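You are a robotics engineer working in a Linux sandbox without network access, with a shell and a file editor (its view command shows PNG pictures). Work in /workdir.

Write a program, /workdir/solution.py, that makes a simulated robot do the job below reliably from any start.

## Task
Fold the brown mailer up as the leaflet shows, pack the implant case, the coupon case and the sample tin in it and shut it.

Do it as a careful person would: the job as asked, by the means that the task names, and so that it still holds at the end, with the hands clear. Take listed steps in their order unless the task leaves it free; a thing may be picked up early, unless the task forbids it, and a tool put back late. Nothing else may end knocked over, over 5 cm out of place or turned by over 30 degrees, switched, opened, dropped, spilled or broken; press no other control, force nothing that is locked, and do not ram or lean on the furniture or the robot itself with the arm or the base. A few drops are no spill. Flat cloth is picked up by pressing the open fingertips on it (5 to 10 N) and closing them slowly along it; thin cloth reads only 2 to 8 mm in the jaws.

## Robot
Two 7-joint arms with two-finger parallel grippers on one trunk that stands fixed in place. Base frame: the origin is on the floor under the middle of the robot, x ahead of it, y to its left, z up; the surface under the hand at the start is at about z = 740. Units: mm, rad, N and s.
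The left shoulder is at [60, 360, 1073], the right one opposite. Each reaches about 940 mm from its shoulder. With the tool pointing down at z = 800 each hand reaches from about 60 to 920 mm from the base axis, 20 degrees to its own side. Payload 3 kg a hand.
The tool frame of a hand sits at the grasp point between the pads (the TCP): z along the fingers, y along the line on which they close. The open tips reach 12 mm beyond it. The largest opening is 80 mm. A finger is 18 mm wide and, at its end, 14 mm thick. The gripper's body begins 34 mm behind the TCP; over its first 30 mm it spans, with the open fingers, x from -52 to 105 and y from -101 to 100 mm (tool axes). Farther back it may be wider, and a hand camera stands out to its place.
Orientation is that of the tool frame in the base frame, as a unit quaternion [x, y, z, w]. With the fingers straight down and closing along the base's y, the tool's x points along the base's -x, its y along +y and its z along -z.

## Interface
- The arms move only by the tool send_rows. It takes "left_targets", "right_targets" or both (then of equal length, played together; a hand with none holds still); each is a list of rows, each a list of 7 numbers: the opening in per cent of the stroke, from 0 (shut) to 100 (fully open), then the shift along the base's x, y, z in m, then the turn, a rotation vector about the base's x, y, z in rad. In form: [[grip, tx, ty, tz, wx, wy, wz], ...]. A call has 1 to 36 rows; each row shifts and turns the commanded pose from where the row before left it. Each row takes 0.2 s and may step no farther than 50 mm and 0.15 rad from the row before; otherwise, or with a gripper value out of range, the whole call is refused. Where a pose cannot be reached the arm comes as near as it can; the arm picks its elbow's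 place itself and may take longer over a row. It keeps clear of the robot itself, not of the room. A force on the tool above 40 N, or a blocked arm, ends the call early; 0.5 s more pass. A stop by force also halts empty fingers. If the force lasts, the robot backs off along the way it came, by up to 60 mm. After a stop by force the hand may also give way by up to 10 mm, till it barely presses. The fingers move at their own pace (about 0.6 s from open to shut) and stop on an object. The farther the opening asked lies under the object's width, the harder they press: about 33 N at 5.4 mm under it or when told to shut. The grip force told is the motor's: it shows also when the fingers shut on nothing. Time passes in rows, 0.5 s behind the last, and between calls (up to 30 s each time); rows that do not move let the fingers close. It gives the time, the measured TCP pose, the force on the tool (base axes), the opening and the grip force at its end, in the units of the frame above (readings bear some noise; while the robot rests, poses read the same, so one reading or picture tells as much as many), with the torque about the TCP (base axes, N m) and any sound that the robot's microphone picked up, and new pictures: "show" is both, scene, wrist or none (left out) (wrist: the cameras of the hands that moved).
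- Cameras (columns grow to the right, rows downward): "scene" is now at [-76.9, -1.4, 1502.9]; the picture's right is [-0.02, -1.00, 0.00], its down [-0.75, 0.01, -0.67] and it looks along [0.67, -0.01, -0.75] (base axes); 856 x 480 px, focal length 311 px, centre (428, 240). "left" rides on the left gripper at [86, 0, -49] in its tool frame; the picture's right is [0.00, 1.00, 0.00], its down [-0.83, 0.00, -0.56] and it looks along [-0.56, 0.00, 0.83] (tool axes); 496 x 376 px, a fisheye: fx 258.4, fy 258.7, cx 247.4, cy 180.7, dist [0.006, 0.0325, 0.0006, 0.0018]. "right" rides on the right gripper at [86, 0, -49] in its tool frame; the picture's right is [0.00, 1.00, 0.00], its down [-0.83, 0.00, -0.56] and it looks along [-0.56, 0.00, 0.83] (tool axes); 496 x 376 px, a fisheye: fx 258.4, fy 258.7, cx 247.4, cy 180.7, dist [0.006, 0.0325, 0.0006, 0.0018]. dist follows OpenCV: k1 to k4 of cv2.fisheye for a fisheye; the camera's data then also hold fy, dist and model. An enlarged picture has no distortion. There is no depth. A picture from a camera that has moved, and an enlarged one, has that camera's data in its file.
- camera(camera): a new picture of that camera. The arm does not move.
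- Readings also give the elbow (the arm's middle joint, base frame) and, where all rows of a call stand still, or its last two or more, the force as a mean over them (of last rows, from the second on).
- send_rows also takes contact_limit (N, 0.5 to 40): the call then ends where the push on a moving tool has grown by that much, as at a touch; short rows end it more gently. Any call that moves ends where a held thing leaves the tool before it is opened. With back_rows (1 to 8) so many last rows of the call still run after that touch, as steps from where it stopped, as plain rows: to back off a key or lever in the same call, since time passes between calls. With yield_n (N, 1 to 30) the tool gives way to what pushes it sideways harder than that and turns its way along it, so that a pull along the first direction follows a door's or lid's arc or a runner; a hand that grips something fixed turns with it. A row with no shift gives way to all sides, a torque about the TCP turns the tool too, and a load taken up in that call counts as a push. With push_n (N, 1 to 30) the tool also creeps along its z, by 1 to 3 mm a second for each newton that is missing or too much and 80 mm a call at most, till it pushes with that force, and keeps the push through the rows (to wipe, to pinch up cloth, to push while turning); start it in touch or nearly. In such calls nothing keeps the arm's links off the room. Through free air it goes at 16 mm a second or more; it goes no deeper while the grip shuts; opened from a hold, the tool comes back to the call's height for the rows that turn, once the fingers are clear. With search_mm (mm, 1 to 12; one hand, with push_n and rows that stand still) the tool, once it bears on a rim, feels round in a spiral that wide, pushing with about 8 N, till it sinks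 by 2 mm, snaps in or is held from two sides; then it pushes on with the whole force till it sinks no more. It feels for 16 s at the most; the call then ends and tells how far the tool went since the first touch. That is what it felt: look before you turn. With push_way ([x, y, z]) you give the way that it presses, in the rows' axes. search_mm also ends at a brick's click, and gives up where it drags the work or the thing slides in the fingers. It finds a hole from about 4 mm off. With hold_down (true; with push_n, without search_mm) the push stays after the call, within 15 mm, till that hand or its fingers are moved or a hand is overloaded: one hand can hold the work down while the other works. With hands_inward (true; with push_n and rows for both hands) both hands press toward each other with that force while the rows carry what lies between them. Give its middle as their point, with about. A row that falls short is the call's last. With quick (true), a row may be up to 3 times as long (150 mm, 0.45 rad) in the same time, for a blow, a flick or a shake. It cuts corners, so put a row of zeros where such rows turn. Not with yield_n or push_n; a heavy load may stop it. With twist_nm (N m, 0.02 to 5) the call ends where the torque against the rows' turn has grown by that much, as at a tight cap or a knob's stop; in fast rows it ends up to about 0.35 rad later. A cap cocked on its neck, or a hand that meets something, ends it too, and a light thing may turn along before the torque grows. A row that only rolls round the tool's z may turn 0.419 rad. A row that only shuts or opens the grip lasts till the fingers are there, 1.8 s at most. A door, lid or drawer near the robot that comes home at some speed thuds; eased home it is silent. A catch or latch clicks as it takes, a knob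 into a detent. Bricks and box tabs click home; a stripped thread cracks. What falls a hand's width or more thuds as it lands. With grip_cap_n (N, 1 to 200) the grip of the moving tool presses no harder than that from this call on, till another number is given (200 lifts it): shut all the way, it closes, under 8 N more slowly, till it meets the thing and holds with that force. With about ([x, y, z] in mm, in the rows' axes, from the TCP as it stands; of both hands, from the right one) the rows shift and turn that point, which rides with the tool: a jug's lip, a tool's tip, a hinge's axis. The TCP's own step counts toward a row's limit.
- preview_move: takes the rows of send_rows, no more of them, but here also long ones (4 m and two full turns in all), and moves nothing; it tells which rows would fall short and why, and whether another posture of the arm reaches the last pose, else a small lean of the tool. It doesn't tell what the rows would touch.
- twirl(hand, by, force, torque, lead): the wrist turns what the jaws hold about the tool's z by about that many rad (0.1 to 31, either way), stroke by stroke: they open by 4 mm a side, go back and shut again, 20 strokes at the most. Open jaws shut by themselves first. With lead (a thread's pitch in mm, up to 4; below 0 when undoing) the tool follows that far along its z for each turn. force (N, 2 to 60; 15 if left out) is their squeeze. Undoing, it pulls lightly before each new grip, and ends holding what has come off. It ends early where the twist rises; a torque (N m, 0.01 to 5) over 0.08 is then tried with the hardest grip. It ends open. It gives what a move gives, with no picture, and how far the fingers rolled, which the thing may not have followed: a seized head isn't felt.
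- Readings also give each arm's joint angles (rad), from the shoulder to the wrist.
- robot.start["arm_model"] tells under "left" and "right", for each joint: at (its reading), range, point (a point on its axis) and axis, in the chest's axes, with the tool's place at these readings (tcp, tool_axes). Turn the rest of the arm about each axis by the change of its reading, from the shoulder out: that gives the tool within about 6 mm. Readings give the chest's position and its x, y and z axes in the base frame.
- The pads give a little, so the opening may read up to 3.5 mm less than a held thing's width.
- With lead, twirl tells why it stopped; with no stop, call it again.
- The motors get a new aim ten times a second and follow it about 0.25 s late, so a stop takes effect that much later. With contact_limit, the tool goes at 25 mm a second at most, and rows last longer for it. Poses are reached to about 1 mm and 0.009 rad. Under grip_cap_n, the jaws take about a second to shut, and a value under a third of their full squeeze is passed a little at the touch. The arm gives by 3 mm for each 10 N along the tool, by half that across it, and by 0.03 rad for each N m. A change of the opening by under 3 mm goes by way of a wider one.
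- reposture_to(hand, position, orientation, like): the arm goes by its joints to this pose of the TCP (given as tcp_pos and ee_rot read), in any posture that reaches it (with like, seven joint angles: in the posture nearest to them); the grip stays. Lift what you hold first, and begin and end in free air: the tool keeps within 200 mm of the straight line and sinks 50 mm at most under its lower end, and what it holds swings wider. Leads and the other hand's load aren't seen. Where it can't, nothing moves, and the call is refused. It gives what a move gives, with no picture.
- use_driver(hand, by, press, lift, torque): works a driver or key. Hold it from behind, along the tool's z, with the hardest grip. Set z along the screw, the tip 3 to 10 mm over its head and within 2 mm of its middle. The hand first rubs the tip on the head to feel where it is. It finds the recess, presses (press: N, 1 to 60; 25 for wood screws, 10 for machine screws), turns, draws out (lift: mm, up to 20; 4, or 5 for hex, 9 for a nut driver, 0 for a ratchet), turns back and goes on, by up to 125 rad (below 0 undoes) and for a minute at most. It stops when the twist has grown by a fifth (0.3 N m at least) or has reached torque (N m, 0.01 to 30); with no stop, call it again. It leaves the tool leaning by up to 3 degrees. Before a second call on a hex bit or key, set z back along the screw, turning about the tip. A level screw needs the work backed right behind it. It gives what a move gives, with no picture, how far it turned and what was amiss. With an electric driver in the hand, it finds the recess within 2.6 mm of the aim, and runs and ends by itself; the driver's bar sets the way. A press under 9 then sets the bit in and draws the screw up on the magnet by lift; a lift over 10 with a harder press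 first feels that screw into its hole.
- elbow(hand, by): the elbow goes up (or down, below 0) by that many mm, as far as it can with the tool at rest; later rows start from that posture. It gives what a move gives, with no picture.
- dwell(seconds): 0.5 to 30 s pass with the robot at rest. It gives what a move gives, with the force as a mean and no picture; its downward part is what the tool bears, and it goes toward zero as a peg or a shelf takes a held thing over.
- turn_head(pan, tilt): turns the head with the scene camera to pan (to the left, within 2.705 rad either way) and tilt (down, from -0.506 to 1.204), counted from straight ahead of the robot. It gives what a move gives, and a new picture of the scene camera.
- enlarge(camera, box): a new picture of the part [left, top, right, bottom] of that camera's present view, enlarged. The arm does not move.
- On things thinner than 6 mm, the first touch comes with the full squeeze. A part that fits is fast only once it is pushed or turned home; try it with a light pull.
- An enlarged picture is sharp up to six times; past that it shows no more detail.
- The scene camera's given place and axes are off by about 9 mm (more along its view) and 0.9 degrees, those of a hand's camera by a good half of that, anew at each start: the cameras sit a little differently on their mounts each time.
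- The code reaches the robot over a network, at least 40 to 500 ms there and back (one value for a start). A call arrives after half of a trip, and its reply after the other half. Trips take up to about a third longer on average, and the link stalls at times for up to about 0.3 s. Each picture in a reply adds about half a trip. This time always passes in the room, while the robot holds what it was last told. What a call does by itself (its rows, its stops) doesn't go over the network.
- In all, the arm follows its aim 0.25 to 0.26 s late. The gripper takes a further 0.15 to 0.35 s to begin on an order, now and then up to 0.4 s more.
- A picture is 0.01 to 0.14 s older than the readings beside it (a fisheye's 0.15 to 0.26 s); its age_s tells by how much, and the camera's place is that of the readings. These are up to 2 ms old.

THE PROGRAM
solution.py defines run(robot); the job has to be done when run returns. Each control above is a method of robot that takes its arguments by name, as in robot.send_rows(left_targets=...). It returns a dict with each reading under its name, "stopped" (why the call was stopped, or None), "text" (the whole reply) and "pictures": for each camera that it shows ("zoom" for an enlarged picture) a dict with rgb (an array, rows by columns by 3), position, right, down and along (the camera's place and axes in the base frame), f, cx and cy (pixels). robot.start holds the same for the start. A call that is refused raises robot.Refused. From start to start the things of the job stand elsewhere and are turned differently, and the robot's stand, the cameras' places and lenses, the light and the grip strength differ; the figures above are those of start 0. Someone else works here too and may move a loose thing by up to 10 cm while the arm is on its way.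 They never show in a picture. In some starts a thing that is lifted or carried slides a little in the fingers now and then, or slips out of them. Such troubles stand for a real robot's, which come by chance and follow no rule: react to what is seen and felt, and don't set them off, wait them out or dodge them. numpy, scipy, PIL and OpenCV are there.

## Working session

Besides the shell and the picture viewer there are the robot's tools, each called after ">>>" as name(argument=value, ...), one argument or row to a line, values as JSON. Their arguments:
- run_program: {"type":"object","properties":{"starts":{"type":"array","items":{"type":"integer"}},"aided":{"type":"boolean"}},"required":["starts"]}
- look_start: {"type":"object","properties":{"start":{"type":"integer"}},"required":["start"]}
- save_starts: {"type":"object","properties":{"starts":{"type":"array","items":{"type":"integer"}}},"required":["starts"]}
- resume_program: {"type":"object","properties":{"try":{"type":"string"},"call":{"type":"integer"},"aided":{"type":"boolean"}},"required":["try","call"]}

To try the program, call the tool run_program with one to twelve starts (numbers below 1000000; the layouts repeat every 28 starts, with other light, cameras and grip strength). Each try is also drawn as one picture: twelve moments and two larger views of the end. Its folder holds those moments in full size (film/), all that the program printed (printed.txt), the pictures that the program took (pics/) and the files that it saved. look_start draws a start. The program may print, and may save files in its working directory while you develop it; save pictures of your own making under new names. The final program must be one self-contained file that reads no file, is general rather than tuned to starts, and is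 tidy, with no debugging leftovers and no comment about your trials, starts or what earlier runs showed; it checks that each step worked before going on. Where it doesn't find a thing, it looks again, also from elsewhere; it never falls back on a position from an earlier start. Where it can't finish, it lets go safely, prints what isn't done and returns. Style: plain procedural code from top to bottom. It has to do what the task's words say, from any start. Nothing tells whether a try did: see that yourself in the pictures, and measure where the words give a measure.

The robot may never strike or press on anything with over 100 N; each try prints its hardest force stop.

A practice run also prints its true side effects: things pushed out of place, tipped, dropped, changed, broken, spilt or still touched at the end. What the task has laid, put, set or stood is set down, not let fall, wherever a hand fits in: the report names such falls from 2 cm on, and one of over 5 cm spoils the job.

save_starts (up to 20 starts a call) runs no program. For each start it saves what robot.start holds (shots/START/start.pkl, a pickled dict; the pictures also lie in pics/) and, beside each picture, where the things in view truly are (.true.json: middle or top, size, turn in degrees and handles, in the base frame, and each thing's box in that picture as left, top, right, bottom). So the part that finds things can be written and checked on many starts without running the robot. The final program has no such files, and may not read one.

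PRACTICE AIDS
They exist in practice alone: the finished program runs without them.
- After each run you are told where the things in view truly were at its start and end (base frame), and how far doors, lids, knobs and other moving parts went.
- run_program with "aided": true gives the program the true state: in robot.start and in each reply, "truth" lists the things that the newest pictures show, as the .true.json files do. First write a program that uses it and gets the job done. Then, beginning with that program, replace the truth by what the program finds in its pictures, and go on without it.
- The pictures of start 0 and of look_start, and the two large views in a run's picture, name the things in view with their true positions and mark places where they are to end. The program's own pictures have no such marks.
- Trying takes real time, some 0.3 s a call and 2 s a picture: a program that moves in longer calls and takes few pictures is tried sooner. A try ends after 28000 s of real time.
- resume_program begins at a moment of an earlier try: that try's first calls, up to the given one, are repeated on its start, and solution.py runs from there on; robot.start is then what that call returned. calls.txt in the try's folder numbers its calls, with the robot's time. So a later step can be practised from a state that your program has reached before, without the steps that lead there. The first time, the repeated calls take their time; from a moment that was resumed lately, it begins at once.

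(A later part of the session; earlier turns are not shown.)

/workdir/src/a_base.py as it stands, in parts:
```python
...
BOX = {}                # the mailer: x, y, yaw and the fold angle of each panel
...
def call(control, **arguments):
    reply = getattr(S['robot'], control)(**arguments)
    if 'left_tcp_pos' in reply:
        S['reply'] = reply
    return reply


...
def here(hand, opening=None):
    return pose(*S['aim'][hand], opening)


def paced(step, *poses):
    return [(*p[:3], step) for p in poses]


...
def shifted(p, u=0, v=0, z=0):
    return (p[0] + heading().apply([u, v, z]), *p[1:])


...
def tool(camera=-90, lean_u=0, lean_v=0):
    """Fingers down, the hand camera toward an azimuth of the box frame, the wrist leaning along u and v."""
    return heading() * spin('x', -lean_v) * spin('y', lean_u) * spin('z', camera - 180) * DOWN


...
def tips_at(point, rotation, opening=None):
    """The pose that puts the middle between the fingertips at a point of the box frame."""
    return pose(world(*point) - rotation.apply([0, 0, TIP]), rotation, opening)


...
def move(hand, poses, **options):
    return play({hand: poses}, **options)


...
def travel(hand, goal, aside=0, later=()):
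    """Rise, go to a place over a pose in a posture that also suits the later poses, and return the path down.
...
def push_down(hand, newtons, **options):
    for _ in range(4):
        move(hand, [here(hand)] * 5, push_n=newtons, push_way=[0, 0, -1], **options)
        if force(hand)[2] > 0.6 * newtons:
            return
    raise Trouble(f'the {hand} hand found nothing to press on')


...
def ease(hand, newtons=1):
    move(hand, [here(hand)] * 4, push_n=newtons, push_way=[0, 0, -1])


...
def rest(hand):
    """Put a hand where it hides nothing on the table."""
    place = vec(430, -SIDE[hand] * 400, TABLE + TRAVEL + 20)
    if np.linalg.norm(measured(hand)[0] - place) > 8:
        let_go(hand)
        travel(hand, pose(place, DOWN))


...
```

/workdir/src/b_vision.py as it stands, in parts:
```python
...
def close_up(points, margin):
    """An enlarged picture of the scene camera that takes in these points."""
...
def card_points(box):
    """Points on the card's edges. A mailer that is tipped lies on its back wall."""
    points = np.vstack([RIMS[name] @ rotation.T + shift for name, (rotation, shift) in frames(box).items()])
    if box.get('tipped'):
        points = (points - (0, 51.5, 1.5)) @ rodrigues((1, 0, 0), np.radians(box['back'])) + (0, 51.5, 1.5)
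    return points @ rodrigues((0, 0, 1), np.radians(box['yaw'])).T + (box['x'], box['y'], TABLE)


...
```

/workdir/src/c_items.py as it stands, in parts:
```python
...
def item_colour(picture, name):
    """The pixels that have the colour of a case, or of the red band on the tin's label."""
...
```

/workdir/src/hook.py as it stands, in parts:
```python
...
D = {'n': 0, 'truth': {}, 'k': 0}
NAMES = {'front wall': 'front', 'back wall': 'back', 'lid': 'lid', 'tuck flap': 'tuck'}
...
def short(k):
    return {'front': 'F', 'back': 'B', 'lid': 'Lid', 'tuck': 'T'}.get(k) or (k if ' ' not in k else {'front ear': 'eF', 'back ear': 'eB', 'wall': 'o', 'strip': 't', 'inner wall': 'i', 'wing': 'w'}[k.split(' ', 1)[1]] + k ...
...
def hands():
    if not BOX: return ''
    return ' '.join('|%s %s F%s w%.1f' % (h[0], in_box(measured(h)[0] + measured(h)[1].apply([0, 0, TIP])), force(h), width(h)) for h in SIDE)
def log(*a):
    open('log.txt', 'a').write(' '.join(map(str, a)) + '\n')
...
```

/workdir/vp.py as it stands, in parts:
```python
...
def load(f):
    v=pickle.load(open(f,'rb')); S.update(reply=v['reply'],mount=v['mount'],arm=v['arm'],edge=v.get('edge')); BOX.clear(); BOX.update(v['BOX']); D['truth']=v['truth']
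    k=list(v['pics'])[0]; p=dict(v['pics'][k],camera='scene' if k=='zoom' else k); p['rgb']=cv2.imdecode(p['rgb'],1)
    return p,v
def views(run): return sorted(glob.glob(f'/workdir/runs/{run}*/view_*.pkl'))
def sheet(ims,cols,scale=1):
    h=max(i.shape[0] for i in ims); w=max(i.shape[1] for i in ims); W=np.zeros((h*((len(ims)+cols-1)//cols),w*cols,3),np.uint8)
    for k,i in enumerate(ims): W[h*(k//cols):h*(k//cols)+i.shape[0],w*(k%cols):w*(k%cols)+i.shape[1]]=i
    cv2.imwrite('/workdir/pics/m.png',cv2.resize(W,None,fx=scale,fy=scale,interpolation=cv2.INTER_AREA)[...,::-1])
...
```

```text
truly, parts that move: brown mailer right lid wing turns from 90 (shut) to 0 (open) degrees: 0 at the start, 0 to 172 on the way, 103.2 at the end; brown mailer right back ear turns from 90 (shut) to 0 (open) degrees: 0 at the start, -2.8 to 142.4 on the way, 89.4 at the end; brown mailer right wall top turns from 90 (shut) to 0 (open) degrees: -0 at the start, -0.1 to 96.3 on the way, 93.7 at the end; brown mailer right inner wall turns from 90 (shut) to 0 (open) degrees: -0 at the start, -2.2 to 114.3 on the way, 85.7 at the end; brown mailer right outer wall turns from 90 (shut) to 0 (open) degrees: -0 at the start, -4.7 to 90.4 on the way, 89.6 at the end; brown mailer left front ear turns from 90 (shut) to 0 (open) degrees: -0 at the start, -17.3 to 172 on the way, 89.4 at the end; brown mailer left wall top turns from 90 (shut) to 0 (open) degrees: -0 at the start, -0.5 to 95.8 on the way, 94.4 at the end; brown mailer left outer wall turns from 90 (shut) to 0 (open) degrees: -0 at the start, -2.2 to 90.3 on the way, 89.6 at the end
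The mailer is folded, packed and shut.

start 13: the program ran to its end; ended at 802 s after 375 calls; force stops 0; side effects: none; picture: runs/098_start13/film.png
truly, at the start (base frame, mm): brown mailer middle [507.0, 42.0, 741.0], turned -115.0 degrees; implant case middle [521.0, 401.0, 749.0], turned -108.0 degrees; brown mailer inside top [511.0, 40.0, 743.0], turned -115.0 degrees; coupon case middle [466.0, -266.0, 748.0], turned -75.0 degrees; sample tin middle [633.0, -331.0, 749.0], turned -96.0 degrees; brown mailer left wall top middle [577.0, 193.0, 741.0], turned to -0.0 degrees (shut 90.0, open 0.0); brown mailer left inner wall middle [592.0, 226.0, 741.0], turned to -0.0 degrees (shut 90.0, open 0.0); brown mailer left outer wall middle [561.0, 158.0, 741.0], turned to -0.0 degrees (shut 90.0, open 0.0); brown mailer left back ear middle [631.0, 109.0, 741.0], turned to 0.0 degrees (shut 90.0, open 0.0); brown mailer left front ear middle [478.0, 180.0, 741.0], turned to -0.0 degrees (shut 90.0, open 0.0); brown mailer left lid wing middle [706.0, 68.0, 741.0], turned to 0.0 degrees (shut 90.0, open 0.0); brown mailer right lid wing middle [616.0, -127.0, 741.0], turned to 0.0 degrees (shut 90.0, open 0.0); brown mailer back wall middle [585.0, 6.0, 741.0], turned to -0.0 degrees (shut 90.0, open 0.0); brown mailer front wall middle [429.0, 78.0, 741.0], turned to 0.0 degrees (shut 90.0, open 0.0); brown mailer lid middle [662.0, -30.0, 741.0], turned to -0.0 degrees (shut 90.0, open 0.0); brown mailer right back ear middle [536.0, -96.0, 741.0], turned to 0.0 degrees (shut 90.0, open 0.0)
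truly, at the end (base frame, mm): brown mailer middle [498.0, 11.0, 741.0], turned -92.0 degrees; implant case middle [499.0, 35.0, 752.0], turned 177.0 degrees; brown mailer inside top [502.0, 11.0, 743.0], turned -92.0 degrees; coupon case middle [499.0, -18.0, 751.0], turned 177.0 degrees; sample tin middle [503.0, 28.0, 770.0], turned -99.0 degrees; brown mailer left wall top middle [502.0, 101.0, 810.0], turned to 93.7 degrees (shut 90.0, open 0.0); brown mailer left front ear middle [470.0, 102.0, 776.0], turned to 89.4 degrees (shut 90.0, open 0.0); brown mailer left outer wall middle [502.0, 104.0, 776.0], turned to 89.6 degrees (shut 90.0, open 0.0); brown mailer right wall top middle [494.0, -79.0, 810.0], turned to 94.1 degrees (shut 90.0, open 0.0); brown mailer left lid wing middle [505.0, 93.0, 785.0], turned to 89.1 degrees (shut 90.0, open 0.0); brown mailer left inner wall middle [502.0, 97.0, 776.0], turned to 85.7 degrees (shut 90.0, open 0.0); brown mailer right front ear middle [462.0, -78.0, 776.0], turned to 89.4 degrees (shut 90.0, open 0.0); brown mailer right outer wall middle [494.0, -83.0, 776.0], turned to 89.6 degrees (shut 90.0, open 0.0); brown mailer right inner wall middle [494.0, -76.0, 776.0], turned to 85.3 degrees (shut 90.0, open 0.0); brown mailer right back ear middle [524.0, -81.0, 775.0], turned to 89.4 degrees (shut 90.0, open 0.0); brown mailer right lid wing middle [498.0, -66.0, 786.0], turned to 103.2 degrees (shut 90.0, open 0.0)
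truly, parts that move: brown mailer left wall top turns from 90 (shut) to 0 (open) degrees: -0 at the start, -0.5 to 98.4 on the way, 93.7 at the end; brown mailer left inner wall turns from 90 (shut) to 0 (open) degrees: -0 at the start, -0 to 107.9 on the way, 85.7 at the end; brown mailer left outer wall turns from 90 (shut) to 0 (open) degrees: -0 at the start, -0.7 to 90.4 on the way, 89.6 at the end; brown mailer left back ear turns from 90 (shut) to 0 (open) degrees: 0 at the start, -3.7 to 142.3 on the way, 89.4 at the end; brown mailer left front ear turns from 90 (shut) to 0 (open) degrees: -0 at the start, -28.2 to 172 on the way, 89.4 at the end; brown mailer left lid wing turns from 90 (shut) to 0 (open) degrees: 0 at the start, -1.4 to 163.6 on the way, 89.1 at the end; brown mailer right lid wing turns from 90 (shut) to 0 (open) degrees: 0 at the start, 0 to 172 on the way, 103.2 at the end; brown mailer back wall turns from 90 (shut) to 0 (open) degrees: -0 at the start, -2.8 to 138.8 on the way, 88.7 at the end
The mailer is folded, packed and shut.
```

```bash
cd /workdir; W=200 ./lg 098_start3 18 | head -32; echo ------; W=200 ./lg 098_start10 2 3 | head -40;  echo; W=200 ./lg 098_start10 19 | head -22
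```

```text
== step 18 pack the implant case call 297 real 756
 share 0.80/366 at 493 1 -92 err u0.4 v0.3 yaw0.2 eFL=89/80 oL=90/90 tL=94/94 iL=85/85 eFR=90/82 eBR=89/84 oR=90/90 tR=94/94 iR=85/85
 item implant case [554.4 510.9 137. ] [550, 508, 749] 137 0
 item coupon case [625.2 -285.4 1. ] [627, -285, 748] 0 0
 item sample tin [519.3 -339.2 122.5] [522, -339, 749] 122 0
#301 lies_under:893 |l [-511. 41.6 62.1] F[-0.2 -0.5 1.6] w79.6 |r [403.5 -46.9 247.9] F[-0.6 -0.4 0.5] w48.1
#302 lies_under:896 |l [-510.8 41.6 62. ] F[0.5 0.5 -0.3] w79.6 |r [403.5 -46.8 247.9] F[1. -0.7 0.5] w48.1
 item implant case None [550, 508, 749] 137 0
 item implant case [554.3 510.9 137. ] [550, 508, 749] 137 0
 item coupon case [625.2 -285.4 1. ] [627, -285, 748] 0 0
 item sample tin [519.3 -339.2 122.5] [522, -339, 749] 122 0
#308 lies_under:893 |l [-511.8 43.1 62.3] F[-0.2 -0.6 0.6] w79.6 |r [403.7 -47. 248. ] F[0.9 0.4 -1. ] w48.1
#309 lies_under:896 |l [-512. 43.1 61.2] F[-0.6 1.4 0.1] w79.6 |r [403.6 -46.8 247.9] F[0.1 -1.3 -0.2] w48.1
 item implant case None [550, 508, 749] 137 0
 item implant case [554.4 511.1 137. ] [550, 508, 749] 137 0
 item coupon case [624.9 -285.4 1. ] [627, -285, 748] 0 0
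 item sample tin [519.1 -339.1 123.7] [522, -339, 749] 122 0
#315 lies_under:893 |l [-511.1 42.3 61.1] F[0.2 0.3 0.1] w79.6 |r [403.7 -47.1 248.1] F[0.9 -1.2 -0.6] w48.1
#316 lies_under:896 |l [-511.2 42.3 60.7] F[-0.1 0.5 0. ] w79.6 |r [403.5 -46.8 247.9] F[-0.8 0.7 0.1] w48.1
 item implant case None [550, 508, 749] 137 0
 item implant case [554.3 510.9 137. ] [550, 508, 749] 137 0
 item coupon case [625.2 -285.4 1. ] [627, -285, 748] 0 0
 item sample tin [519.2 -339.3 122.5] [522, -339, 749] 122 0
#322 lies_under:893 |l [-511.3 41.1 61.8] F[-0.7 -0.8 0.7] w79.6 |r [403.7 -47. 248. ] F[0.2 -0.2 0. ] w48.1
#323 lies_under:896 |l [-511.2 41.2 61.5] F[0.9 0.4 -0.4] w79.6 |r [403.6 -46.8 247.9] F[-0.3 -0.2 0.7] w48.1
 item implant case None [550, 508, 749] 137 0
 item implant case [554.4 511. 137. ] [550, 508, 749] 137 0
 item coupon case [625.2 -285.4 1. ] [627, -285, 748] 0 0
 item sample tin [519.3 -339.2 122.7] [522, -339, 749] 122 0
#329 lies_under:893 |l [-511.7 41.8 62.5] F[-0.1 0.1 0.6] w79.6 |r [403.7 -47.1 248. ] F[-0.1 -0.9 0.2] w48.1
#330 lies_under:896 |l [-511.4 42.3 61.5] F[0.8 -0.1 0.2] w79.6 |r [403.6 -46.8 247.9] F[0.5 0. 0.1] w48.1
 item implant case None [550, 508, 749] 137 0
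------
== step 2 slide the blank to the table's edge call 13 real 23
 share 0.85/438 at 369 -83 -82 err u-1.2 v-0.4 yaw0.2 
 item implant case [514.5 245.4 66. ] [516, 245, 749] 65 0
 item coupon case [311. -316.8 11. ] [310, -315, 748] 10 0
 item sample tin [477.9 -469. 40.8] [475, -467, 749] -140 0
 item implant case [514.6 245.5 66. ] [516, 245, 749] 65 0
 item coupon case [311. -316.8 11. ] [310, -315, 748] 10 0
 item sample tin [477.9 -469. 40.8] [475, -467, 749] -140 0
#18 lies_under:893 |l [-470.4 126.3 247.7] F[-0.1 -0.4 -0.6] w80.1 |r [223. -89.6 60.1] F[-0.1 -0.6 0.6] w80
#19 lies_under:896 |l [-470.4 126.1 247.8] F[-0.1 -0.2 -0.1] w80.1 |r [223. -89.8 60.1] F[-0.2 -0.5 0.2] w80
 item coupon case [308.3 -316.9 11. ] [310, -315, 748] 10 0
#20 lies_under:893 |l [-470.5 126.2 247.7] F[0. -0.5 0.7] w80.1 |r [223.6 -89.1 25. ] F[0.2 -0. 0.5] w80
#21 lies_under:896 |l [-470.3 126.4 247.7] F[0. -0.7 0.4] w80.1 |r [223.5 -89. 25.1] F[-0.2 -0.5 0.8] w80
 item coupon case [308.5 -316.9 11. ] [310, -315, 748] 10 0
#22 pick:915 |l [-470.4 126.3 247.7] F[-0.1 -0.5 0.1] w80.1 |r [223.8 -89.2 6.4] F[-0.8 0. 0.7] w80
#23 pick:916 |l [-470.4 126.4 247.7] F[-0.2 -0.2 0.7] w80.1 |r [223.8 -89.3 6.6] F[-0.1 0. -0.6] w43.4
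#24 pick:919 |l [-470.3 126.4 247.7] F[-0.1 -0.2 0.5] w80.1 |r [223.9 -89. 31.1] F[-0.5 0.3 -1.5] w43.4
#25 carry_low:942 |l [-470.5 126.4 247.6] F[0.1 0.3 0. ] w80.1 |r [279.5 114.8 30.9] F[-0.2 0.2 0.1] w43.4
#26 make_room:983 |l [-470.4 126.4 247.6] F[0. 0.3 -1. ] w80.1 |r [279.1 114.8 16.6] F[-0.2 -0.5 0.9] w43.4
#27 set_down:947 |l [-470.4 126.3 247.7] F[0.6 0.4 -0.5] w80.1 |r [279.3 114.6 16.6] F[-0. 0.4 0.8] w43.4 > ["stopped in row 2 (right hand): the force on the tool changed by as much as was asked; the 
#28 set_down:949 |l [-470.4 126.4 247.7] F[0.6 0. -0.6] w80.1 |r [279.2 114.6 16.6] F[0.1 -0.2 -0.4] w68.5
 item implant case [514.8 245.6 66. ] [516, 245, 749] 65 0
 item coupon case [517.8 -345.4 1. ] [516, -344, 748] 0 0
 item sample tin [477.8 -468.8 40.6] [475, -467, 749] -140 0
 item implant case [514.6 245.3 66. ] [516, 245, 749] 65 0
 item coupon case [517.8 -345.5 1. ] [516, -344, 748] 0 0
 item sample tin [477.9 -469. 40.8] [475, -467, 749] -140 0
#35 lies_under:893 |l [-305.7 188.9 61.4] F[0. -0.4 0.5] w80.1 |r [322.2 18.1 248. ] F[0.6 -0.3 0.1] w68.5
#36 lies_under:896 |l [-305.6 189. 61.5] F[-0.5 -0.4 -0.3] w80.1 |r [322.2 18. 247.7] F[0.4 -0.6 0. ] w68.5
 item implant case [515.5 242.8 66. ] [516, 245, 749] 65 0
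#37 lies_under:893 |l [-306.1 189.2 26.7] F[-0.5 0.6 -0.4] w80.1 |r [322.1 17.8 247.7] F[0.1 -0. 0.2] w68.5
#38 lies_under:896 |l [-306.2 189.3 26.7] F[-0.2 0.7 0. ] w80.1 |r [322. 18. 247.7] F[0.5 0.7 0.1] w68.5
 item implant case [515.7 243.1 65. ] [516, 245, 749] 65 0
#39 pick:915 |l [-305.1 189.2 8.3] F[0.5 0.8 0.3] w80.1 |r [322. 18. 247.7] F[0. -0.7 -0.3] w68.5
#40 pick:916 |l [-305.5 189.3 8.4] F[1. -0. 0.] w53.7 |r [322. 18. 247.7] F[0.5 -0.3 0.5] w68.5
#41 pick:919 |l [-305.8 188.7 32.4] F[-0.5 0.2 -2. ] w53.7 |r [322. 18.1 247.7] F[0.4 0.5 0.1] w68.5
#42 carry_low:942 |l [-418.7 210.3 33.4] F[-0.5 -0.3 -1. ] w53.7 |r [322.1 17.9 247.7] F[-0.1 -0.3 0.3] w68.5
#43 make_room:983 |l [-417.9 210.2 17.8] F[-0.6 -0.6 -1.3] w53.7 |r [322. 18. 247.7] F[-0.7 1.1 -1. ] w68.5
#44 set_down:947 |l [-418.1 210.2 8.6] F[-0.1 0.7 -0.2] w53.7 |r [322. 18. 247.7] F[-0.3 -0.4 0.9] w68.5 > ["stopped in row 3 (left hand): the force on the tool changed by as much as was asked; the co
#45 set_down:949 |l [-418. 210.2 8.6] F[-0.1 -0.6 0.2] w78.5 |r [322. 18. 247.7] F[-0.6 0.2 -0.2] w68.5

== step 19 pack the coupon case call 328 real 718
 share 0.79/342 at 490 11 -89 err u0 v-0.5 yaw-0.8 eFL=89/90 eBL=89/90 oL=90/90 tL=95/94 iL=84/85 eFR=89/90 oR=90/90 tR=94/94 iR=85/85
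 item coupon case [517.9 -345.4 1. ] [516, -344, 748] 0 0
 item sample tin [477.9 -469. 40.8] [475, -467, 749] -140 0
#332 lies_under:893 |l [-389.5 -55.3 248.2] F[-0.5 -0.3 0.6] w63.7 |r [357.6 22.3 59.6] F[0.5 -0.3 -0.4] w80
#333 lies_under:896 |l [-389.6 -55.2 248.1] F[0.7 -0.1 -0.1] w63.7 |r [357.6 22.3 59.7] F[-0.1 -0.1 1. ] w80
 item coupon case [473.1 -412.6 1. ] [476, -410, 748] 0 0
#334 lies_under:893 |l [-389.6 -55.1 248. ] F[0.1 -0.5 1.2] w63.7 |r [423.6 -23.6 60.1] F[0.7 0.4 1.1] w80
#335 lies_under:896 |l [-389.6 -55.2 248. ] F[0.3 0.1 -0.8] w63.7 |r [423.8 -23.9 60.5] F[-0.1 0.5 0.5] w80
 item coupon case [473.3 -411.8 1. ] [476, -410, 748] 0 0
#336 lies_under:893 |l [-389.6 -55.2 248. ] F[0.4 1.1 0.5] w63.7 |r [423.3 -23.8 24.8] F[-0.7 -0.1 -0.4] w80
#337 lies_under:896 |l [-389.6 -55.2 248. ] F[-0. -0.2 -0.3] w63.7 |r [423.2 -23.9 25. ] F[-0.5 0.2 0.9] w80
 item coupon case [473.3 -411.8 0. ] [476, -410, 748] 0 0
#338 pick:915 |l [-389.6 -55.3 248.1] F[1.6 -0.7 0.1] w63.7 |r [423.4 -23. 17.9] F[0.5 0.4 -0.3] w80 > ["stopped in row 3 (right hand): the force on the tool changed by as much as was asked; the comma
#339 pick:923 |l [-389.4 -55.2 248.1] F[-0.5 0. 0.1] w63.7 |r [423.3 -23. 60.8] F[0. 0.4 0.7] w80
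#340 lies_under:893 |l [-389.6 -55.2 248.1] F[-0. -0.6 0.6] w63.7 |r [423.1 -23.2 60.1] F[-1.6 0.1 0.1] w80
#341 lies_under:896 |l [-389.6 -55.2 248.1] F[-0.8 -1. 1.6] w63.7 |r [423.1 -23.1 60.2] F[0.3 -0. 0.4] w80
 item coupon case [473. -411.8 0. ] [476, -410, 748] 0 0
#342 lies_under:893 |l [-389.6 -55.2 248. ] F[0.4 0.1 0.5] w63.7 |r [421.9 -23.2 24.7] F[-0.2 -0.3 1.4] w80
#343 lies_under:896 |l [-389.5 -55.2 248.1] F[-0.1 0.3 0.2] w63.7 |r [422.4 -23.5 24.8] F[-0.4 -0.1 0.2] w80
 item coupon case [473.7 -411.8 0. ] [476, -410, 748] 0 0
#344 pick:915 |l [-389.6 -55.2 248.1] F[-0.1 0.1 0.7] w63.7 |r [423.3 -22.9 17.7] F[0.4 0.9 1.4] w80 > ["stopped in row 4 (right hand): the force on the tool changed by as much as was asked; the comma
```

```bash
cd /workdir; W=220 ./lg 098_start2 11 | head -40; echo ------; W=200 ./lg 098_start6 2 | head -20
```

```text
== step 11 fold the right front ear call 188 real 456
#190 sweep_ear:1248 |l [-195.5 0.6 3.6] F[0.4 -2.3 19.6] w59.5 |r [97.8 -62.8 35.4] F[0.3 0. -0.2] w80
#191 sweep_ear:1249 |l [-195.5 0.7 3.6] F[-0.6 -1.7 19.1] w59.5 |r [31.5 -35.1 37.6] F[1. -0.1 -0.8] w80.1
#192 sweep_ear:1250 |l [-195.5 0.7 3.6] F[-0.9 -0.5 18.1] w59.6 |r [77.3 -25.1 124.6] F[0.1 0.3 0.9] w80
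#193 fold_front_ear:1265 |l [-195.5 0.7 3.6] F[0.3 -1.9 20.4] w59.6 |r [122.4 -55. 37.6] F[-0.7 -0. 0.1] w53.6
#194 fold_front_ear:1266 |l [-195.5 0.7 3.6] F[0.2 -3. 20.2] w59.6 |r [62.3 -55.2 39.2] F[-0. 1.4 0.6] w53.7
#195 fold_front_ear:1267 |l [-195.4 0.9 3.6] F[-0.8 -2.1 19.8] w59.6 |r [62.6 -48.8 38.5] F[0.3 -0.8 -0.4] w7.6
#196 fold_front_ear:1270 |l [-195.4 1. 3.6] F[-1.1 -0.4 19.2] w59.6 |r [60.9 -26.1 130.3] F[-0.2 -0.3 -0.7] w69.9
 share 0.90/315 at 491 -2 -90 err u0.5 v-0.5 yaw-0.1 F=88/95 B=52/54 Lid=-50/-51 eFL=94/97 eBL=71/71 eFR=93/97 eBR=71/72
== step 12 start the left wall call 199 real 494
 share 0.88/415 at 491 -2 -90 err u0.7 v-0.2 yaw-0.1 eFL=94/97 eBL=71/71 eFR=93/97 eBR=71/72
 item implant case [422.9 376.9 179. ] [422, 375, 749] -180 0
 item coupon case [504.8 -458.3 142. ] [505, -458, 748] -38 0
 item sample tin [619.5 -405.8 70.6] [619, -405, 749] 70 0
#207 pinch_front:1215 |l [-402.7 -60.6 247.7] F[0.7 -0.7 0.8] w59.5 |r [62.6 -52. 37.2] F[1.4 -0.3 0.7] w55
#208 pinch_front:1216 |l [-402.8 -60.5 247.6] F[-0.1 -0.6 0.3] w59.5 |r [62. -50.9 36.9] F[0.7 0.6 0.9] w3.1
#210 start_side_wall:1297 |l [-208.1 0.4 145.8] F[-0.5 -0.1 0.7] w79.5 |r [62. -51. 37.] F[-0.4 -0.2 0.6] w3.1
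#211 start_side_wall:1298 |l [-208. 0.3 145.9] F[-0.3 -1.3 0.3] w79.5 |r [69.4 -50.4 43.1] F[-0.2 0.6 0.4] w3.1
#212 start_side_wall:1299 |l [-209.6 -0.4 36.6] F[-1. -0.8 0.9] w79.5 |r [69.7 -50.4 43.1] F[-0. -0.2 -0.4] w3.1
#213 start_side_wall:1300 |l [-186. 0.3 40.6] F[-0.1 -0.2 0.1] w79.5 |r [69.7 -50.3 43. ] F[-0.5 0. -0.8] w3.1
#214 start_side_wall:1301 |l [-160.4 0.1 84.1] F[-0.2 -0.8 -1.1] w79.5 |r [62.1 -50.6 38.6] F[-0.2 -0.1 0.6] w3.1
#215 start_side_wall:1302 |l [-89.9 -0.5 122.8] F[-0.4 -0.6 0.1] w30.1 |r [62.1 -50.4 38.7] F[0.5 -0.5 0.5] w3.1
#216 start_side_wall:1303 |l [-189.3 -0.5 69.3] F[0.1 -0.2 0.5] w29.9 |r [62.1 -50.4 38.8] F[-0.5 -0.1 0. ] w3.1
 share 0.76/250 at 494 -3 -90 err u-0.2 v-2.4 yaw-0.1 tilt1 F=89/95 B=53/54 eFL=93/97 eBL=71/71 oL=35/36 eFR=93/97 eBR=71/72
== step 13 start the right wall call 220 real 539
 share 0.56/305 at 494 -3 -90 err u0.8 v-7.4 yaw-1.1 tilt20 eFL=93/97 eBL=71/71 oL=35/36 eFR=93/97 eBR=71/72
 share 0.56/303 at 494 -3 -90 err u0.8 v-7.4 yaw-1.1 tilt20 eFL=93/97 eBL=71/71 oL=35/36 eFR=93/97 eBR=71/72
------
== step 2 slide the blank to the table's edge call 13 real 24
 share 0.85/393 at 518 119 -36 err u-1 v-0.2 yaw0.2 
 item implant case [422.1 421.1 44. ] [422, 420, 749] 44 0
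 item coupon case [375.2 -245.1 66. ] [374, -243, 748] -114 0
 item sample tin [456.5 -146.3 102.1] [455, -145, 749] 100 0
 item implant case [422.1 421.2 44. ] [422, 420, 749] 44 0
 item coupon case [375.2 -245.1 66. ] [374, -243, 748] -114 0
 item sample tin [456.5 -146.3 102.1] [455, -145, 749] 100 0
#18 lies_under:893 |l [-255.7 186. 60.7] F[-0.1 -0.5 0.4] w80.2 |r [235.6 -470.2 247.8] F[0.4 0.6 0.7] w80.2
#19 lies_under:896 |l [-255.7 186. 60.5] F[-1.4 -0.8 -1.3] w80.2 |r [235.5 -470.1 247.8] F[1.2 -0.4 0.1] w80.2
 item implant case [423.5 418.9 44. ] [422, 420, 749] 44 0
#20 lies_under:893 |l [-255.7 186.8 27.1] F[-0. -0.5 -0.3] w80.2 |r [235.5 -470.3 247.8] F[0.1 -0. -0.9] w80.2
#21 lies_under:896 |l [-255.9 186.9 27.3] F[-0.1 0.6 1.4] w80.2 |r [235.5 -470.1 247.9] F[0.4 -0.6 0.3] w80.2
 item implant case [424.1 419.2 44. ] [422, 420, 749] 44 0
#22 pick:915 |l [-255.9 186.9 8.6] F[0.3 -0.2 -0.8] w80.2 |r [235.6 -470.2 247.8] F[0.7 0.6 -0.5] w80.2
#23 pick:916 |l [-256.1 187. 8.6] F[-0.1 0.4 0.7] w53.6 |r [235.5 -470.1 247.8] F[-0.1 0.3 -0.4] w80.2
#24 pick:919 |l [-255.6 188.3 32.7] F[0.1 -0.8 -1.6] w53.6 |r [235.5 -469.9 247.9] F[0.1 0.1 -0.4] w80.2
 !! there is no free place for the implant case
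#25 set_down:947 |l [-256.5 189.2 8.6] F[0. -0.2 -0.1] w53.6 |r [235.5 -470.1 247.9] F[0.1 -0. 0.3] w80.2 > ["stopped in row 7 (left hand): the force on the tool changed by as much as was asked; the c
#26 set_down:949 |l [-255.9 188.4 8.6] F[0.4 0.4 0.2] w63.9 |r [235.5 -470.1 247.9] F[-0.4 -0.9 0.5] w80.2
```

```bash
cd /workdir; for s in 4 5 7 8 9 11 12 13; do echo "## $s"; W=200 ./lg 098_start$s 21 | tail -n 4; done; python3 - <<'E'
exec(open('/workdir/vp.py').read())
p,v=load('runs/098_start3/view_302.pkl'); m=item_colour(p,'implant case'); a=p['rgb'].copy(); b=a.copy(); b[m]=(255,0,255)
p2,v=load(views('098_start12')[-1]); 
sheet([a,b,cv2.resize(p2['rgb'],(670,376))],3)
E
```

```text
## 4
#393 shut_lid:1501 |l [-4.6 -16.8 95.8] F[2. 0.4 2.2] w44.3 |r [404. -69.8 248.1] F[-0.1 0.1 0.5] w49.9
#394 shut_lid:1502 |l [-5.7 -32.2 77.6] F[0.5 -0. 2.1] w47.7 |r [404. -69.9 248.1] F[-0. -0.2 -0.5] w49.9
#395 shut_lid:1503 |l [-5.5 -33. 72.7] F[-0.4 0.5 2.3] w48 |r [403.9 -69.8 248.1] F[-0.5 0.1 -0.1] w49.9
 share 0.98/189 at 495 7 -90 err u-1.1 v-0.3 yaw0.3 eFL=89/90 eBL=89/90 wL=90/90 oL=90/90 tL=94/94 iL=86/85 eFR=89/82 eBR=89/83 oR=90/90 tR=94/94 iR=86/85
## 5
#408 shut_lid:1501 |l [-4.7 -15.9 94.2] F[-0.4 -0.3 1.2] w44.9 |r [411.3 -73.9 247.6] F[0.1 0.2 0.6] w50.1
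#409 shut_lid:1502 |l [-4.6 -32.8 77.1] F[0.6 0.8 1.5] w47.5 |r [411.3 -73.8 247.6] F[0.9 -0.2 0.3] w50.1
#410 shut_lid:1503 |l [-4.6 -33. 72. ] F[-0.5 0. 2.7] w47.6 |r [411.3 -73.9 247.6] F[-0.8 -0.5 0.2] w50.1
 share 0.96/215 at 498 16 -90 err u-0.1 v0.2 yaw0.1 eFL=89/90 eBL=90/90 wL=89/90 oL=90/90 tL=94/94 iL=86/85 eFR=89/90 eBR=90/91 oR=90/90 tR=94/94 iR=86/85
## 7
#388 shut_lid:1501 |l [-5.2 -16.7 94.5] F[0.7 -0. 2.2] w46 |r [413.8 -66.1 247.5] F[0.6 0.4 0. ] w49.6
#389 shut_lid:1502 |l [-5.8 -33.8 76.7] F[-0.2 -1.8 3.4] w48.5 |r [413.9 -66.2 247.6] F[-0.8 0.2 0.5] w49.6
#390 shut_lid:1503 |l [-5.7 -33. 72.7] F[-0.5 0.3 3.6] w48.3 |r [413.8 -66.1 247.5] F[0. 0.5 0.4] w49.6
 share 0.94/215 at 493 17 -91 err u-0.2 v-0.1 yaw0.1 eFL=89/90 eBL=90/90 wL=89/90 oL=90/90 tL=94/94 iL=86/85 eFR=89/90 wR=103/100 oR=90/90 tR=94/94 iR=86/85
## 8
#389 shut_lid:1501 |l [-5.4 -16.9 95.3] F[-0.4 0.7 3. ] w44.6 |r [397.9 -63.8 247.3] F[-0. 0.1 0.8] w50.3
#390 shut_lid:1502 |l [-5.2 -33.2 78. ] F[-0.7 0.5 2.8] w47.7 |r [397.9 -63.9 247.3] F[-1. 0.6 -0.6] w50.3
#391 shut_lid:1503 |l [-5.2 -33.6 72.5] F[-0.4 -1. 3.9] w47.5 |r [397.9 -63.8 247.3] F[0.5 0.5 -0.1] w50.3
 share 0.89/222 at 496 -1 -92 err u-4.3 v0.2 yaw-0.1 eFL=89/81 eBL=89/84 wL=89/90 oL=90/88 tL=94/94 iL=85/85 eFR=89/86 wR=103/100 oR=90/92 tR=94/94 iR=86/85
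## 9
#400 shut_lid:1501 |l [-6.2 -15.7 94.8] F[0.2 0.3 2.3] w45 |r [409.6 -66.3 248.2] F[0.3 -0.9 -0.7] w49.6
#401 shut_lid:1502 |l [-5.7 -32.8 78.3] F[0.4 -0. 2.5] w47.5 |r [409.6 -66.4 248.2] F[1.1 -0.3 -0.4] w49.6
#402 shut_lid:1503 |l [-5.6 -33.2 72.1] F[-0.2 -1.9 2.7] w47.6 |r [409.6 -66.4 248.2] F[0.4 0.3 0.1] w49.6
 share 0.89/201 at 497 11 -91 err u-2.9 v-0.7 yaw0.4 eFL=89/81 eBL=90/83 wL=89/90 oL=90/88 tL=94/94 iL=85/85 eFR=89/87 eBR=90/87 oR=90/92 tR=94/94 iR=86/85
## 11
#397 shut_lid:1501 |l [-4.3 -16.8 94.9] F[-0.6 0.3 1.9] w44.6 |r [404.9 -76. 248.1] F[0. 0.1 -0.7] w50.4
#398 shut_lid:1502 |l [-4.3 -32.5 77.1] F[0.8 0.2 2.2] w47.6 |r [404.9 -75.9 248.1] F[-0.5 -0.1 -0.1] w50.4
#399 shut_lid:1503 |l [-4.5 -32.7 71.9] F[-0.9 0.6 2.7] w47.6 |r [404.9 -76. 248.2] F[-0.2 -0.2 0.2] w50.4
 share 0.97/215 at 503 7 -89 err u-1 v-0.7 yaw0 eFL=89/90 eBL=89/90 wL=89/90 oL=90/90 tL=94/94 iL=85/85 eFR=89/90 wR=103/100 oR=90/90 tR=94/94 iR=86/85
## 12
#417 shut_lid:1501 |l [-5.4 -16.7 95.4] F[1.2 -1.1 2.3] w46 |r [401.7 -78.3 247.5] F[0.8 0.3 -0.1] w49.4
#418 shut_lid:1502 |l [-4.8 -33.1 78.1] F[-0.5 -0.2 2.5] w48.2 |r [401.7 -78.3 247.5] F[0.2 0.1 -0.2] w49.4
#419 shut_lid:1503 |l [-5. -33.5 72.8] F[-0.5 0. 3.1] w48.2 |r [401.7 -78.3 247.5] F[-0.4 -0.5 -0.2] w49.4
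 share 0.95/213 at 505 5 -90 err u-0.4 v-0.9 yaw-0.3 eFL=89/81 eBL=89/83 wL=90/90 oL=90/90 tL=94/94 iL=85/85 eFR=89/82 wR=103/100 oR=90/90 tR=94/94 iR=86/85
## 13
#369 shut_lid:1501 |l [-6.3 -16.8 93.6] F[0.1 -0.7 2.6] w48.9 |r [410.9 -55.7 247.6] F[0. -0.3 -0.2] w50.3
#370 shut_lid:1502 |l [-6.5 -32.4 78.1] F[-1.6 0.4 4.5] w47.9 |r [411. -55.8 247.6] F[0.7 -1.2 0.8] w50.3
#371 shut_lid:1503 |l [-6.4 -32.4 72.2] F[0.3 -0.7 3.4] w47.8 |r [411. -55.8 247.6] F[-0.1 -0.6 0. ] w50.3
 share 0.97/221 at 498 11 -93 err u-0.1 v-0.2 yaw0.6 eFL=89/90 eBL=89/90 wL=89/90 oL=90/90 tL=94/94 iL=86/85 eFR=89/90 eBR=89/91 oR=90/90 tR=94/94 iR=85/85
```

View /workdir/pics/m.png

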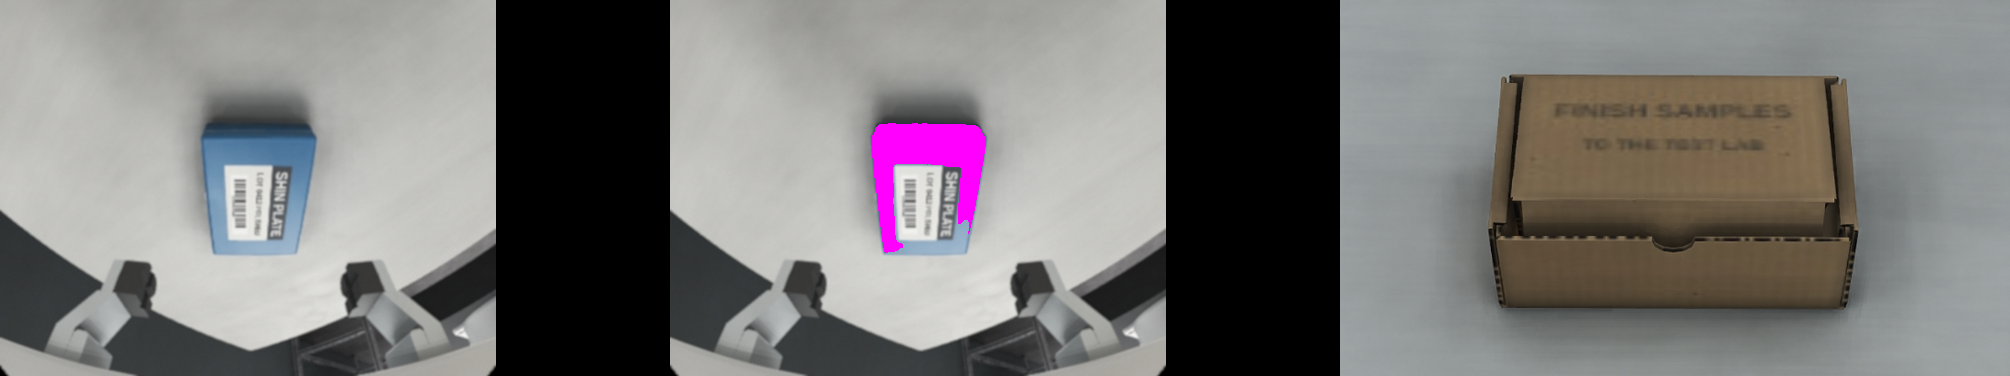

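```bash
cd /workdir; cat > dev/x3.py <<'E'
def spy2(tag):
    close_up(card_points(BOX), 60); out=[]
    for t in D['truth']:
        if 'now' in t and any(k in t['name'] for k in ('lid','tuck','front wall','back wall')): out.append('%s=%.1f(z%d)'%(short(NAMES[t['name'].replace('brown mailer ','')]),t['now'],t['centre'][2]))
    log('   SPY',tag,*out); print(tag,*out)
_shut=shut_lid
def shut_lid():
    try: _shut()
    except Trouble as e: print(e)
    spy2('shut')
    spot=tips_at((0,-20,95),tool(180),30)
    move('left',travel('left',spot)); move('left',paced(3,shifted(spot,z=-22)))
    push_down('left',6); call('dwell',seconds=12); log(hands())
    ease('left'); move('left',paced(1,shifted(here('left'),z=14))); rest('left'); spy2('dwell, slow lift')
    call('dwell',seconds=20); spy2('later')
    spot=tips_at((0,0,100),tool(180),80)
    move('left',travel('left',spot)); move('left',paced(3,shifted(spot,z=-27)))
    push_down('left',15); log(hands())
    ease('left'); move('left',paced(1,shifted(here('left'),z=14))); rest('left'); spy2('15 N')
E
./mk resume 098_start12 21 extra=dev/x3.py
```

```text
098_start12 call 394 shut the lid
```

>>> resume_program(
  try="098_start12",
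  call=394,
  aided=true,
)

```text
start 12: the program ran to its end; ended at 869 s after 17 calls; force stops 2, the hardest at 40 N; side effects: none; picture: runs/099_start12/film.png
truly, at the start (base frame, mm): brown mailer middle [435.0, 159.0, 741.0], turned -117.0 degrees; implant case middle [548.0, 456.0, 749.0], turned -128.0 degrees; brown mailer inside top [438.0, 157.0, 743.0], turned -117.0 degrees; coupon case middle [471.0, -252.0, 748.0], turned 87.0 degrees; sample tin middle [374.0, -111.0, 749.0], turned 126.0 degrees; brown mailer right lid wing middle [538.0, -14.0, 741.0], turned to 0.0 degrees (shut 90.0, open 0.0); brown mailer right back ear middle [459.0, 20.0, 741.0], turned to 0.0 degrees (shut 90.0, open 0.0); brown mailer right wall top middle [360.0, 11.0, 741.0], turned to -0.0 degrees (shut 90.0, open 0.0); brown mailer right inner wall middle [343.0, -22.0, 741.0], turned to -0.0 degrees (shut 90.0, open 0.0); brown mailer right outer wall middle [377.0, 44.0, 741.0], turned to -0.0 degrees (shut 90.0, open 0.0); brown mailer left front ear middle [410.0, 297.0, 741.0], turned to -0.0 degrees (shut 90.0, open 0.0); brown mailer left wall top middle [510.0, 307.0, 741.0], turned to -0.0 degrees (shut 90.0, open 0.0); brown mailer left outer wall middle [492.0, 273.0, 741.0], turned to -0.0 degrees (shut 90.0, open 0.0); brown mailer lid middle [587.0, 82.0, 741.0], turned to -0.0 degrees (shut 90.0, open 0.0); brown mailer left inner wall middle [526.0, 340.0, 741.0], turned to -0.0 degrees (shut 90.0, open 0.0); brown mailer back wall middle [512.0, 120.0, 741.0], turned to -0.0 degrees (shut 90.0, open 0.0)
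truly, at the end (base frame, mm): brown mailer middle [572.0, -149.0, 746.0], turned -147.0 degrees; implant case middle [507.0, 26.0, 749.0], turned -179.0 degrees; brown mailer inside top [575.0, -152.0, 747.0], turned -147.0 degrees; coupon case middle [503.0, -27.0, 748.0], turned -6.0 degrees; sample tin middle [593.0, -383.0, 749.0], turned 30.0 degrees; brown mailer right lid wing middle [575.0, -349.0, 758.0], turned to 1.2 degrees (shut 90.0, open 0.0); brown mailer right inner wall middle [403.0, -260.0, 749.0], turned to 0.1 degrees (shut 90.0, open 0.0); brown mailer right back ear middle [524.0, -281.0, 746.0], turned to 1.1 degrees (shut 90.0, open 0.0); brown mailer right wall top middle [434.0, -240.0, 747.0], turned to 4.4 degrees (shut 90.0, open 0.0); brown mailer right outer wall middle [466.0, -219.0, 746.0], turned to 0.1 degrees (shut 90.0, open 0.0); brown mailer right front ear middle [438.0, -149.0, 775.0], turned to 0.1 degrees (shut 90.0, open 0.0); brown mailer lid middle [665.0, -290.0, 757.0], turned to 0.7 degrees (shut 90.0, open 0.0); brown mailer back wall middle [620.0, -221.0, 746.0], turned to 12.3 degrees (shut 90.0, open 0.0); brown mailer tuck flap middle [709.0, -357.0, 769.0], turned to 0.8 degrees (shut 90.0, open 0.0); brown mailer front wall middle [532.0, -87.0, 776.0], turned to 42.7 degrees (shut 90.0, open 0.0); brown mailer left lid wing middle [755.0, -231.0, 757.0], turned to 0.0 degrees (shut 90.0, open 0.0)
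truly, parts that move: brown mailer right lid wing turns from 90 (shut) to 0 (open) degrees: 0 at the start, 0 to 1.4 on the way, 1.2 at the end; brown mailer right back ear turns from 90 (shut) to 0 (open) degrees: 0 at the start, 0 to 4.8 on the way, 1.1 at the end; brown mailer right wall top turns from 90 (shut) to 0 (open) degrees: -0 at the start, -0 to 19.1 on the way, 4.4 at the end; brown mailer right inner wall turns from 90 (shut) to 0 (open) degrees: -0 at the start, -0 to 0.4 on the way, 0.1 at the end; brown mailer right outer wall turns from 90 (shut) to 0 (open) degrees: -0 at the start, -4 to 2.9 on the way, 0.1 at the end; brown mailer left front ear turns from 90 (shut) to 0 (open) degrees: -0 at the start, -1.9 to 1.5 on the way, 0.2 at the end; brown mailer left wall top turns from 90 (shut) to 0 (open) degrees: -0 at the start, -0 to 0.1 on the way, 0.1 at the end; brown mailer left outer wall turns from 90 (shut) to 0 (open) degrees: -0 at the start, -0.2 to 2 on the way, 0.9 at the end
the mailer does not look as it should
shut wR=1.2(z758) Lid=0.7(z757) B=12.3(z746) T=0.8(z769) F=42.7(z776) wL=0.0(z757)
Trying to shut the lid: the left hand found nothing to press on.
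Not done: I could not shut the lid (the mailer does not look as it should), nor do the steps after it.
```

```bash
cd /workdir; paste runs/098_start12/calls.txt runs/099_start12/calls.txt | awk 'NR<16 || NR%25==0' | head -34; for r in 090 091 092; do ls -d runs/$r*; head -c 300 runs/$r*/calls.txt | tr '\n' ';'; echo; done
```

```text
1 2.2 s reposture_to	1 2.2 s reposture_to
2 4.5 s reposture_to	2 4.5 s reposture_to
3 5.9 s turn_head	3 5.9 s turn_head
4 8.7 s reposture_to	4 8.7 s reposture_to
5 9.6 s send_rows	5 9.6 s send_rows
6 14.5 s reposture_to	6 14.5 s reposture_to
7 15.5 s send_rows	7 15.3 s send_rows
8 19.6 s reposture_to	8 19.5 s reposture_to
9 23.6 s reposture_to	9 23.4 s reposture_to
10 24.6 s send_rows	10 24.3 s send_rows
11 28.8 s reposture_to	11 28.6 s reposture_to
12 29.2 s enlarge	12 28.8 s enlarge
13 30.3 s enlarge	13 29.9 s enlarge
14 31.0 s enlarge	14 30.5 s enlarge
15 31.4 s enlarge	15 31.0 s enlarge
25 49.6 s send_rows	25 48.5 s send_rows
50 92.2 s enlarge	50 89.7 s enlarge
75 142.2 s send_rows	75 138.8 s send_rows
100 203.0 s send_rows	100 199.0 s send_rows
125 258.6 s send_rows	125 254.0 s send_rows
150 318.7 s send_rows	150 313.5 s send_rows
175 372.1 s send_rows	175 367.3 s send_rows
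200 440.3 s reposture_to	200 434.9 s reposture_to
225 504.0 s enlarge	225 499.3 s enlarge
250 555.0 s reposture_to	250 550.4 s reposture_to
275 609.4 s send_rows	275 605.5 s send_rows
300 660.4 s send_rows	300 656.5 s send_rows
325 714.9 s send_rows	325 710.0 s send_rows
350 762.2 s send_rows	350 757.0 s send_rows
375 809.1 s send_rows	375 804.2 s send_rows
400 863.7 s reposture_to	400 849.7 s send_rows
runs/090_start0
1 2.1 s reposture_to;2 4.2 s reposture_to;3 5.3 s turn_head;4 8.9 s reposture_to;5 9.8 s send_rows;6 14.3 s reposture_to;7 15.1 s send_rows;8 18.6 s reposture_to;9 21.9 s reposture_to;10 22.6 s send_rows;11 26.2 s reposture_to;12 26.4 s enlarge;13 27.2 s enlarge;14 27.6 s enlarge;15 28.2 s enlarge;1
runs/091_start0
runs/091_start1
runs/091_start13
==> runs/091_start0/calls.txt <==;1 2.2 s reposture_to;2 4.2 s reposture_to;3 5.4 s turn_head;4 9.0 s reposture_to;5 9.8 s send_rows;6 14.6 s reposture_to;7 15.4 s send_rows;8 19.0 s reposture_to;9 22.3 s reposture_to;10 23.2 s send_rows;11 26.8 s reposture_to;12 26.9 s enlarge;13 27.8 s enlarge;14 28.4 s enlarge;15 29.0 s enlarge;1;==> runs/091_start1/calls.txt <==;1 2.1 s reposture_to;2 4.2 s reposture_to;3 5.4 s turn_head;4 7.9 s reposture_to;5 8.9 s send_rows;6 13.8 s reposture_to;7 14.8 s send_rows;8 18.2 s reposture_to;9 20.4 s reposture_to;10 21.2 s send_rows;11 23.6 s reposture_to;12 23.8 s enlarge;13 24.7 s enlarge;14 25.3 s enlarge;15 25.8 s enlarge;1;==> runs/091_start13/calls.txt <==;1 2.1 s reposture_to;2 4.0 s reposture_to;3 5.1 s turn_head;4 7.8 s reposture_to;5 8.7 s send_rows;6 13.6 s reposture_to;7 14.6 s send_rows;8 17.8 s reposture_to;9 21.8 s reposture_to;10 22.6 s send_rows;11 26.8 s reposture_to;12 26.9 s enlarge;13 27.8 s enlarge;14 28.3 s enlarge;15 28.7 s enlarge;1
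runs/092_start0
1 2.2 s reposture_to;2 4.2 s reposture_to;3 5.4 s turn_head;4 9.0 s reposture_to;5 9.8 s send_rows;6 14.6 s reposture_to;7 15.4 s send_rows;8 18.9 s reposture_to;9 22.3 s reposture_to;10 23.0 s send_rows;11 26.6 s reposture_to;12 26.7 s enlarge;13 27.6 s enlarge;14 28.0 s enlarge;15 28.6 s enlarge;1
```

```bash
cd /workdir; ./mk resume 092_start0 21 extra=dev/x3.py; W=200 ./lg 092_start0 21 | tail -n 3
```

```text
092_start0 call 359 shut the lid
#385 try_move:345 |l [-5.3 -33.4 83.8] F[0.8 -0.7 0. ] w48.3 |r [403.5 -57.5 248. ] F[-0. 0.1 -1. ] w50.4
#386 try_move:345 |l [-5.9 -33.9 226.2] F[0.3 -0.5 -0.3] w48.3 |r [403.5 -57.7 248.2] F[0.2 0.6 0.4] w50.4
 share 0.96/224 at 503 4 -93 err u0.2 v-0.8 yaw0 eFL=89/90 eBL=90/90 wL=89/90 oL=90/90 tL=90/94 iL=89/85 eFR=89/82 wR=103/100 oR=90/90 tR=91/94 iR=88/85
```

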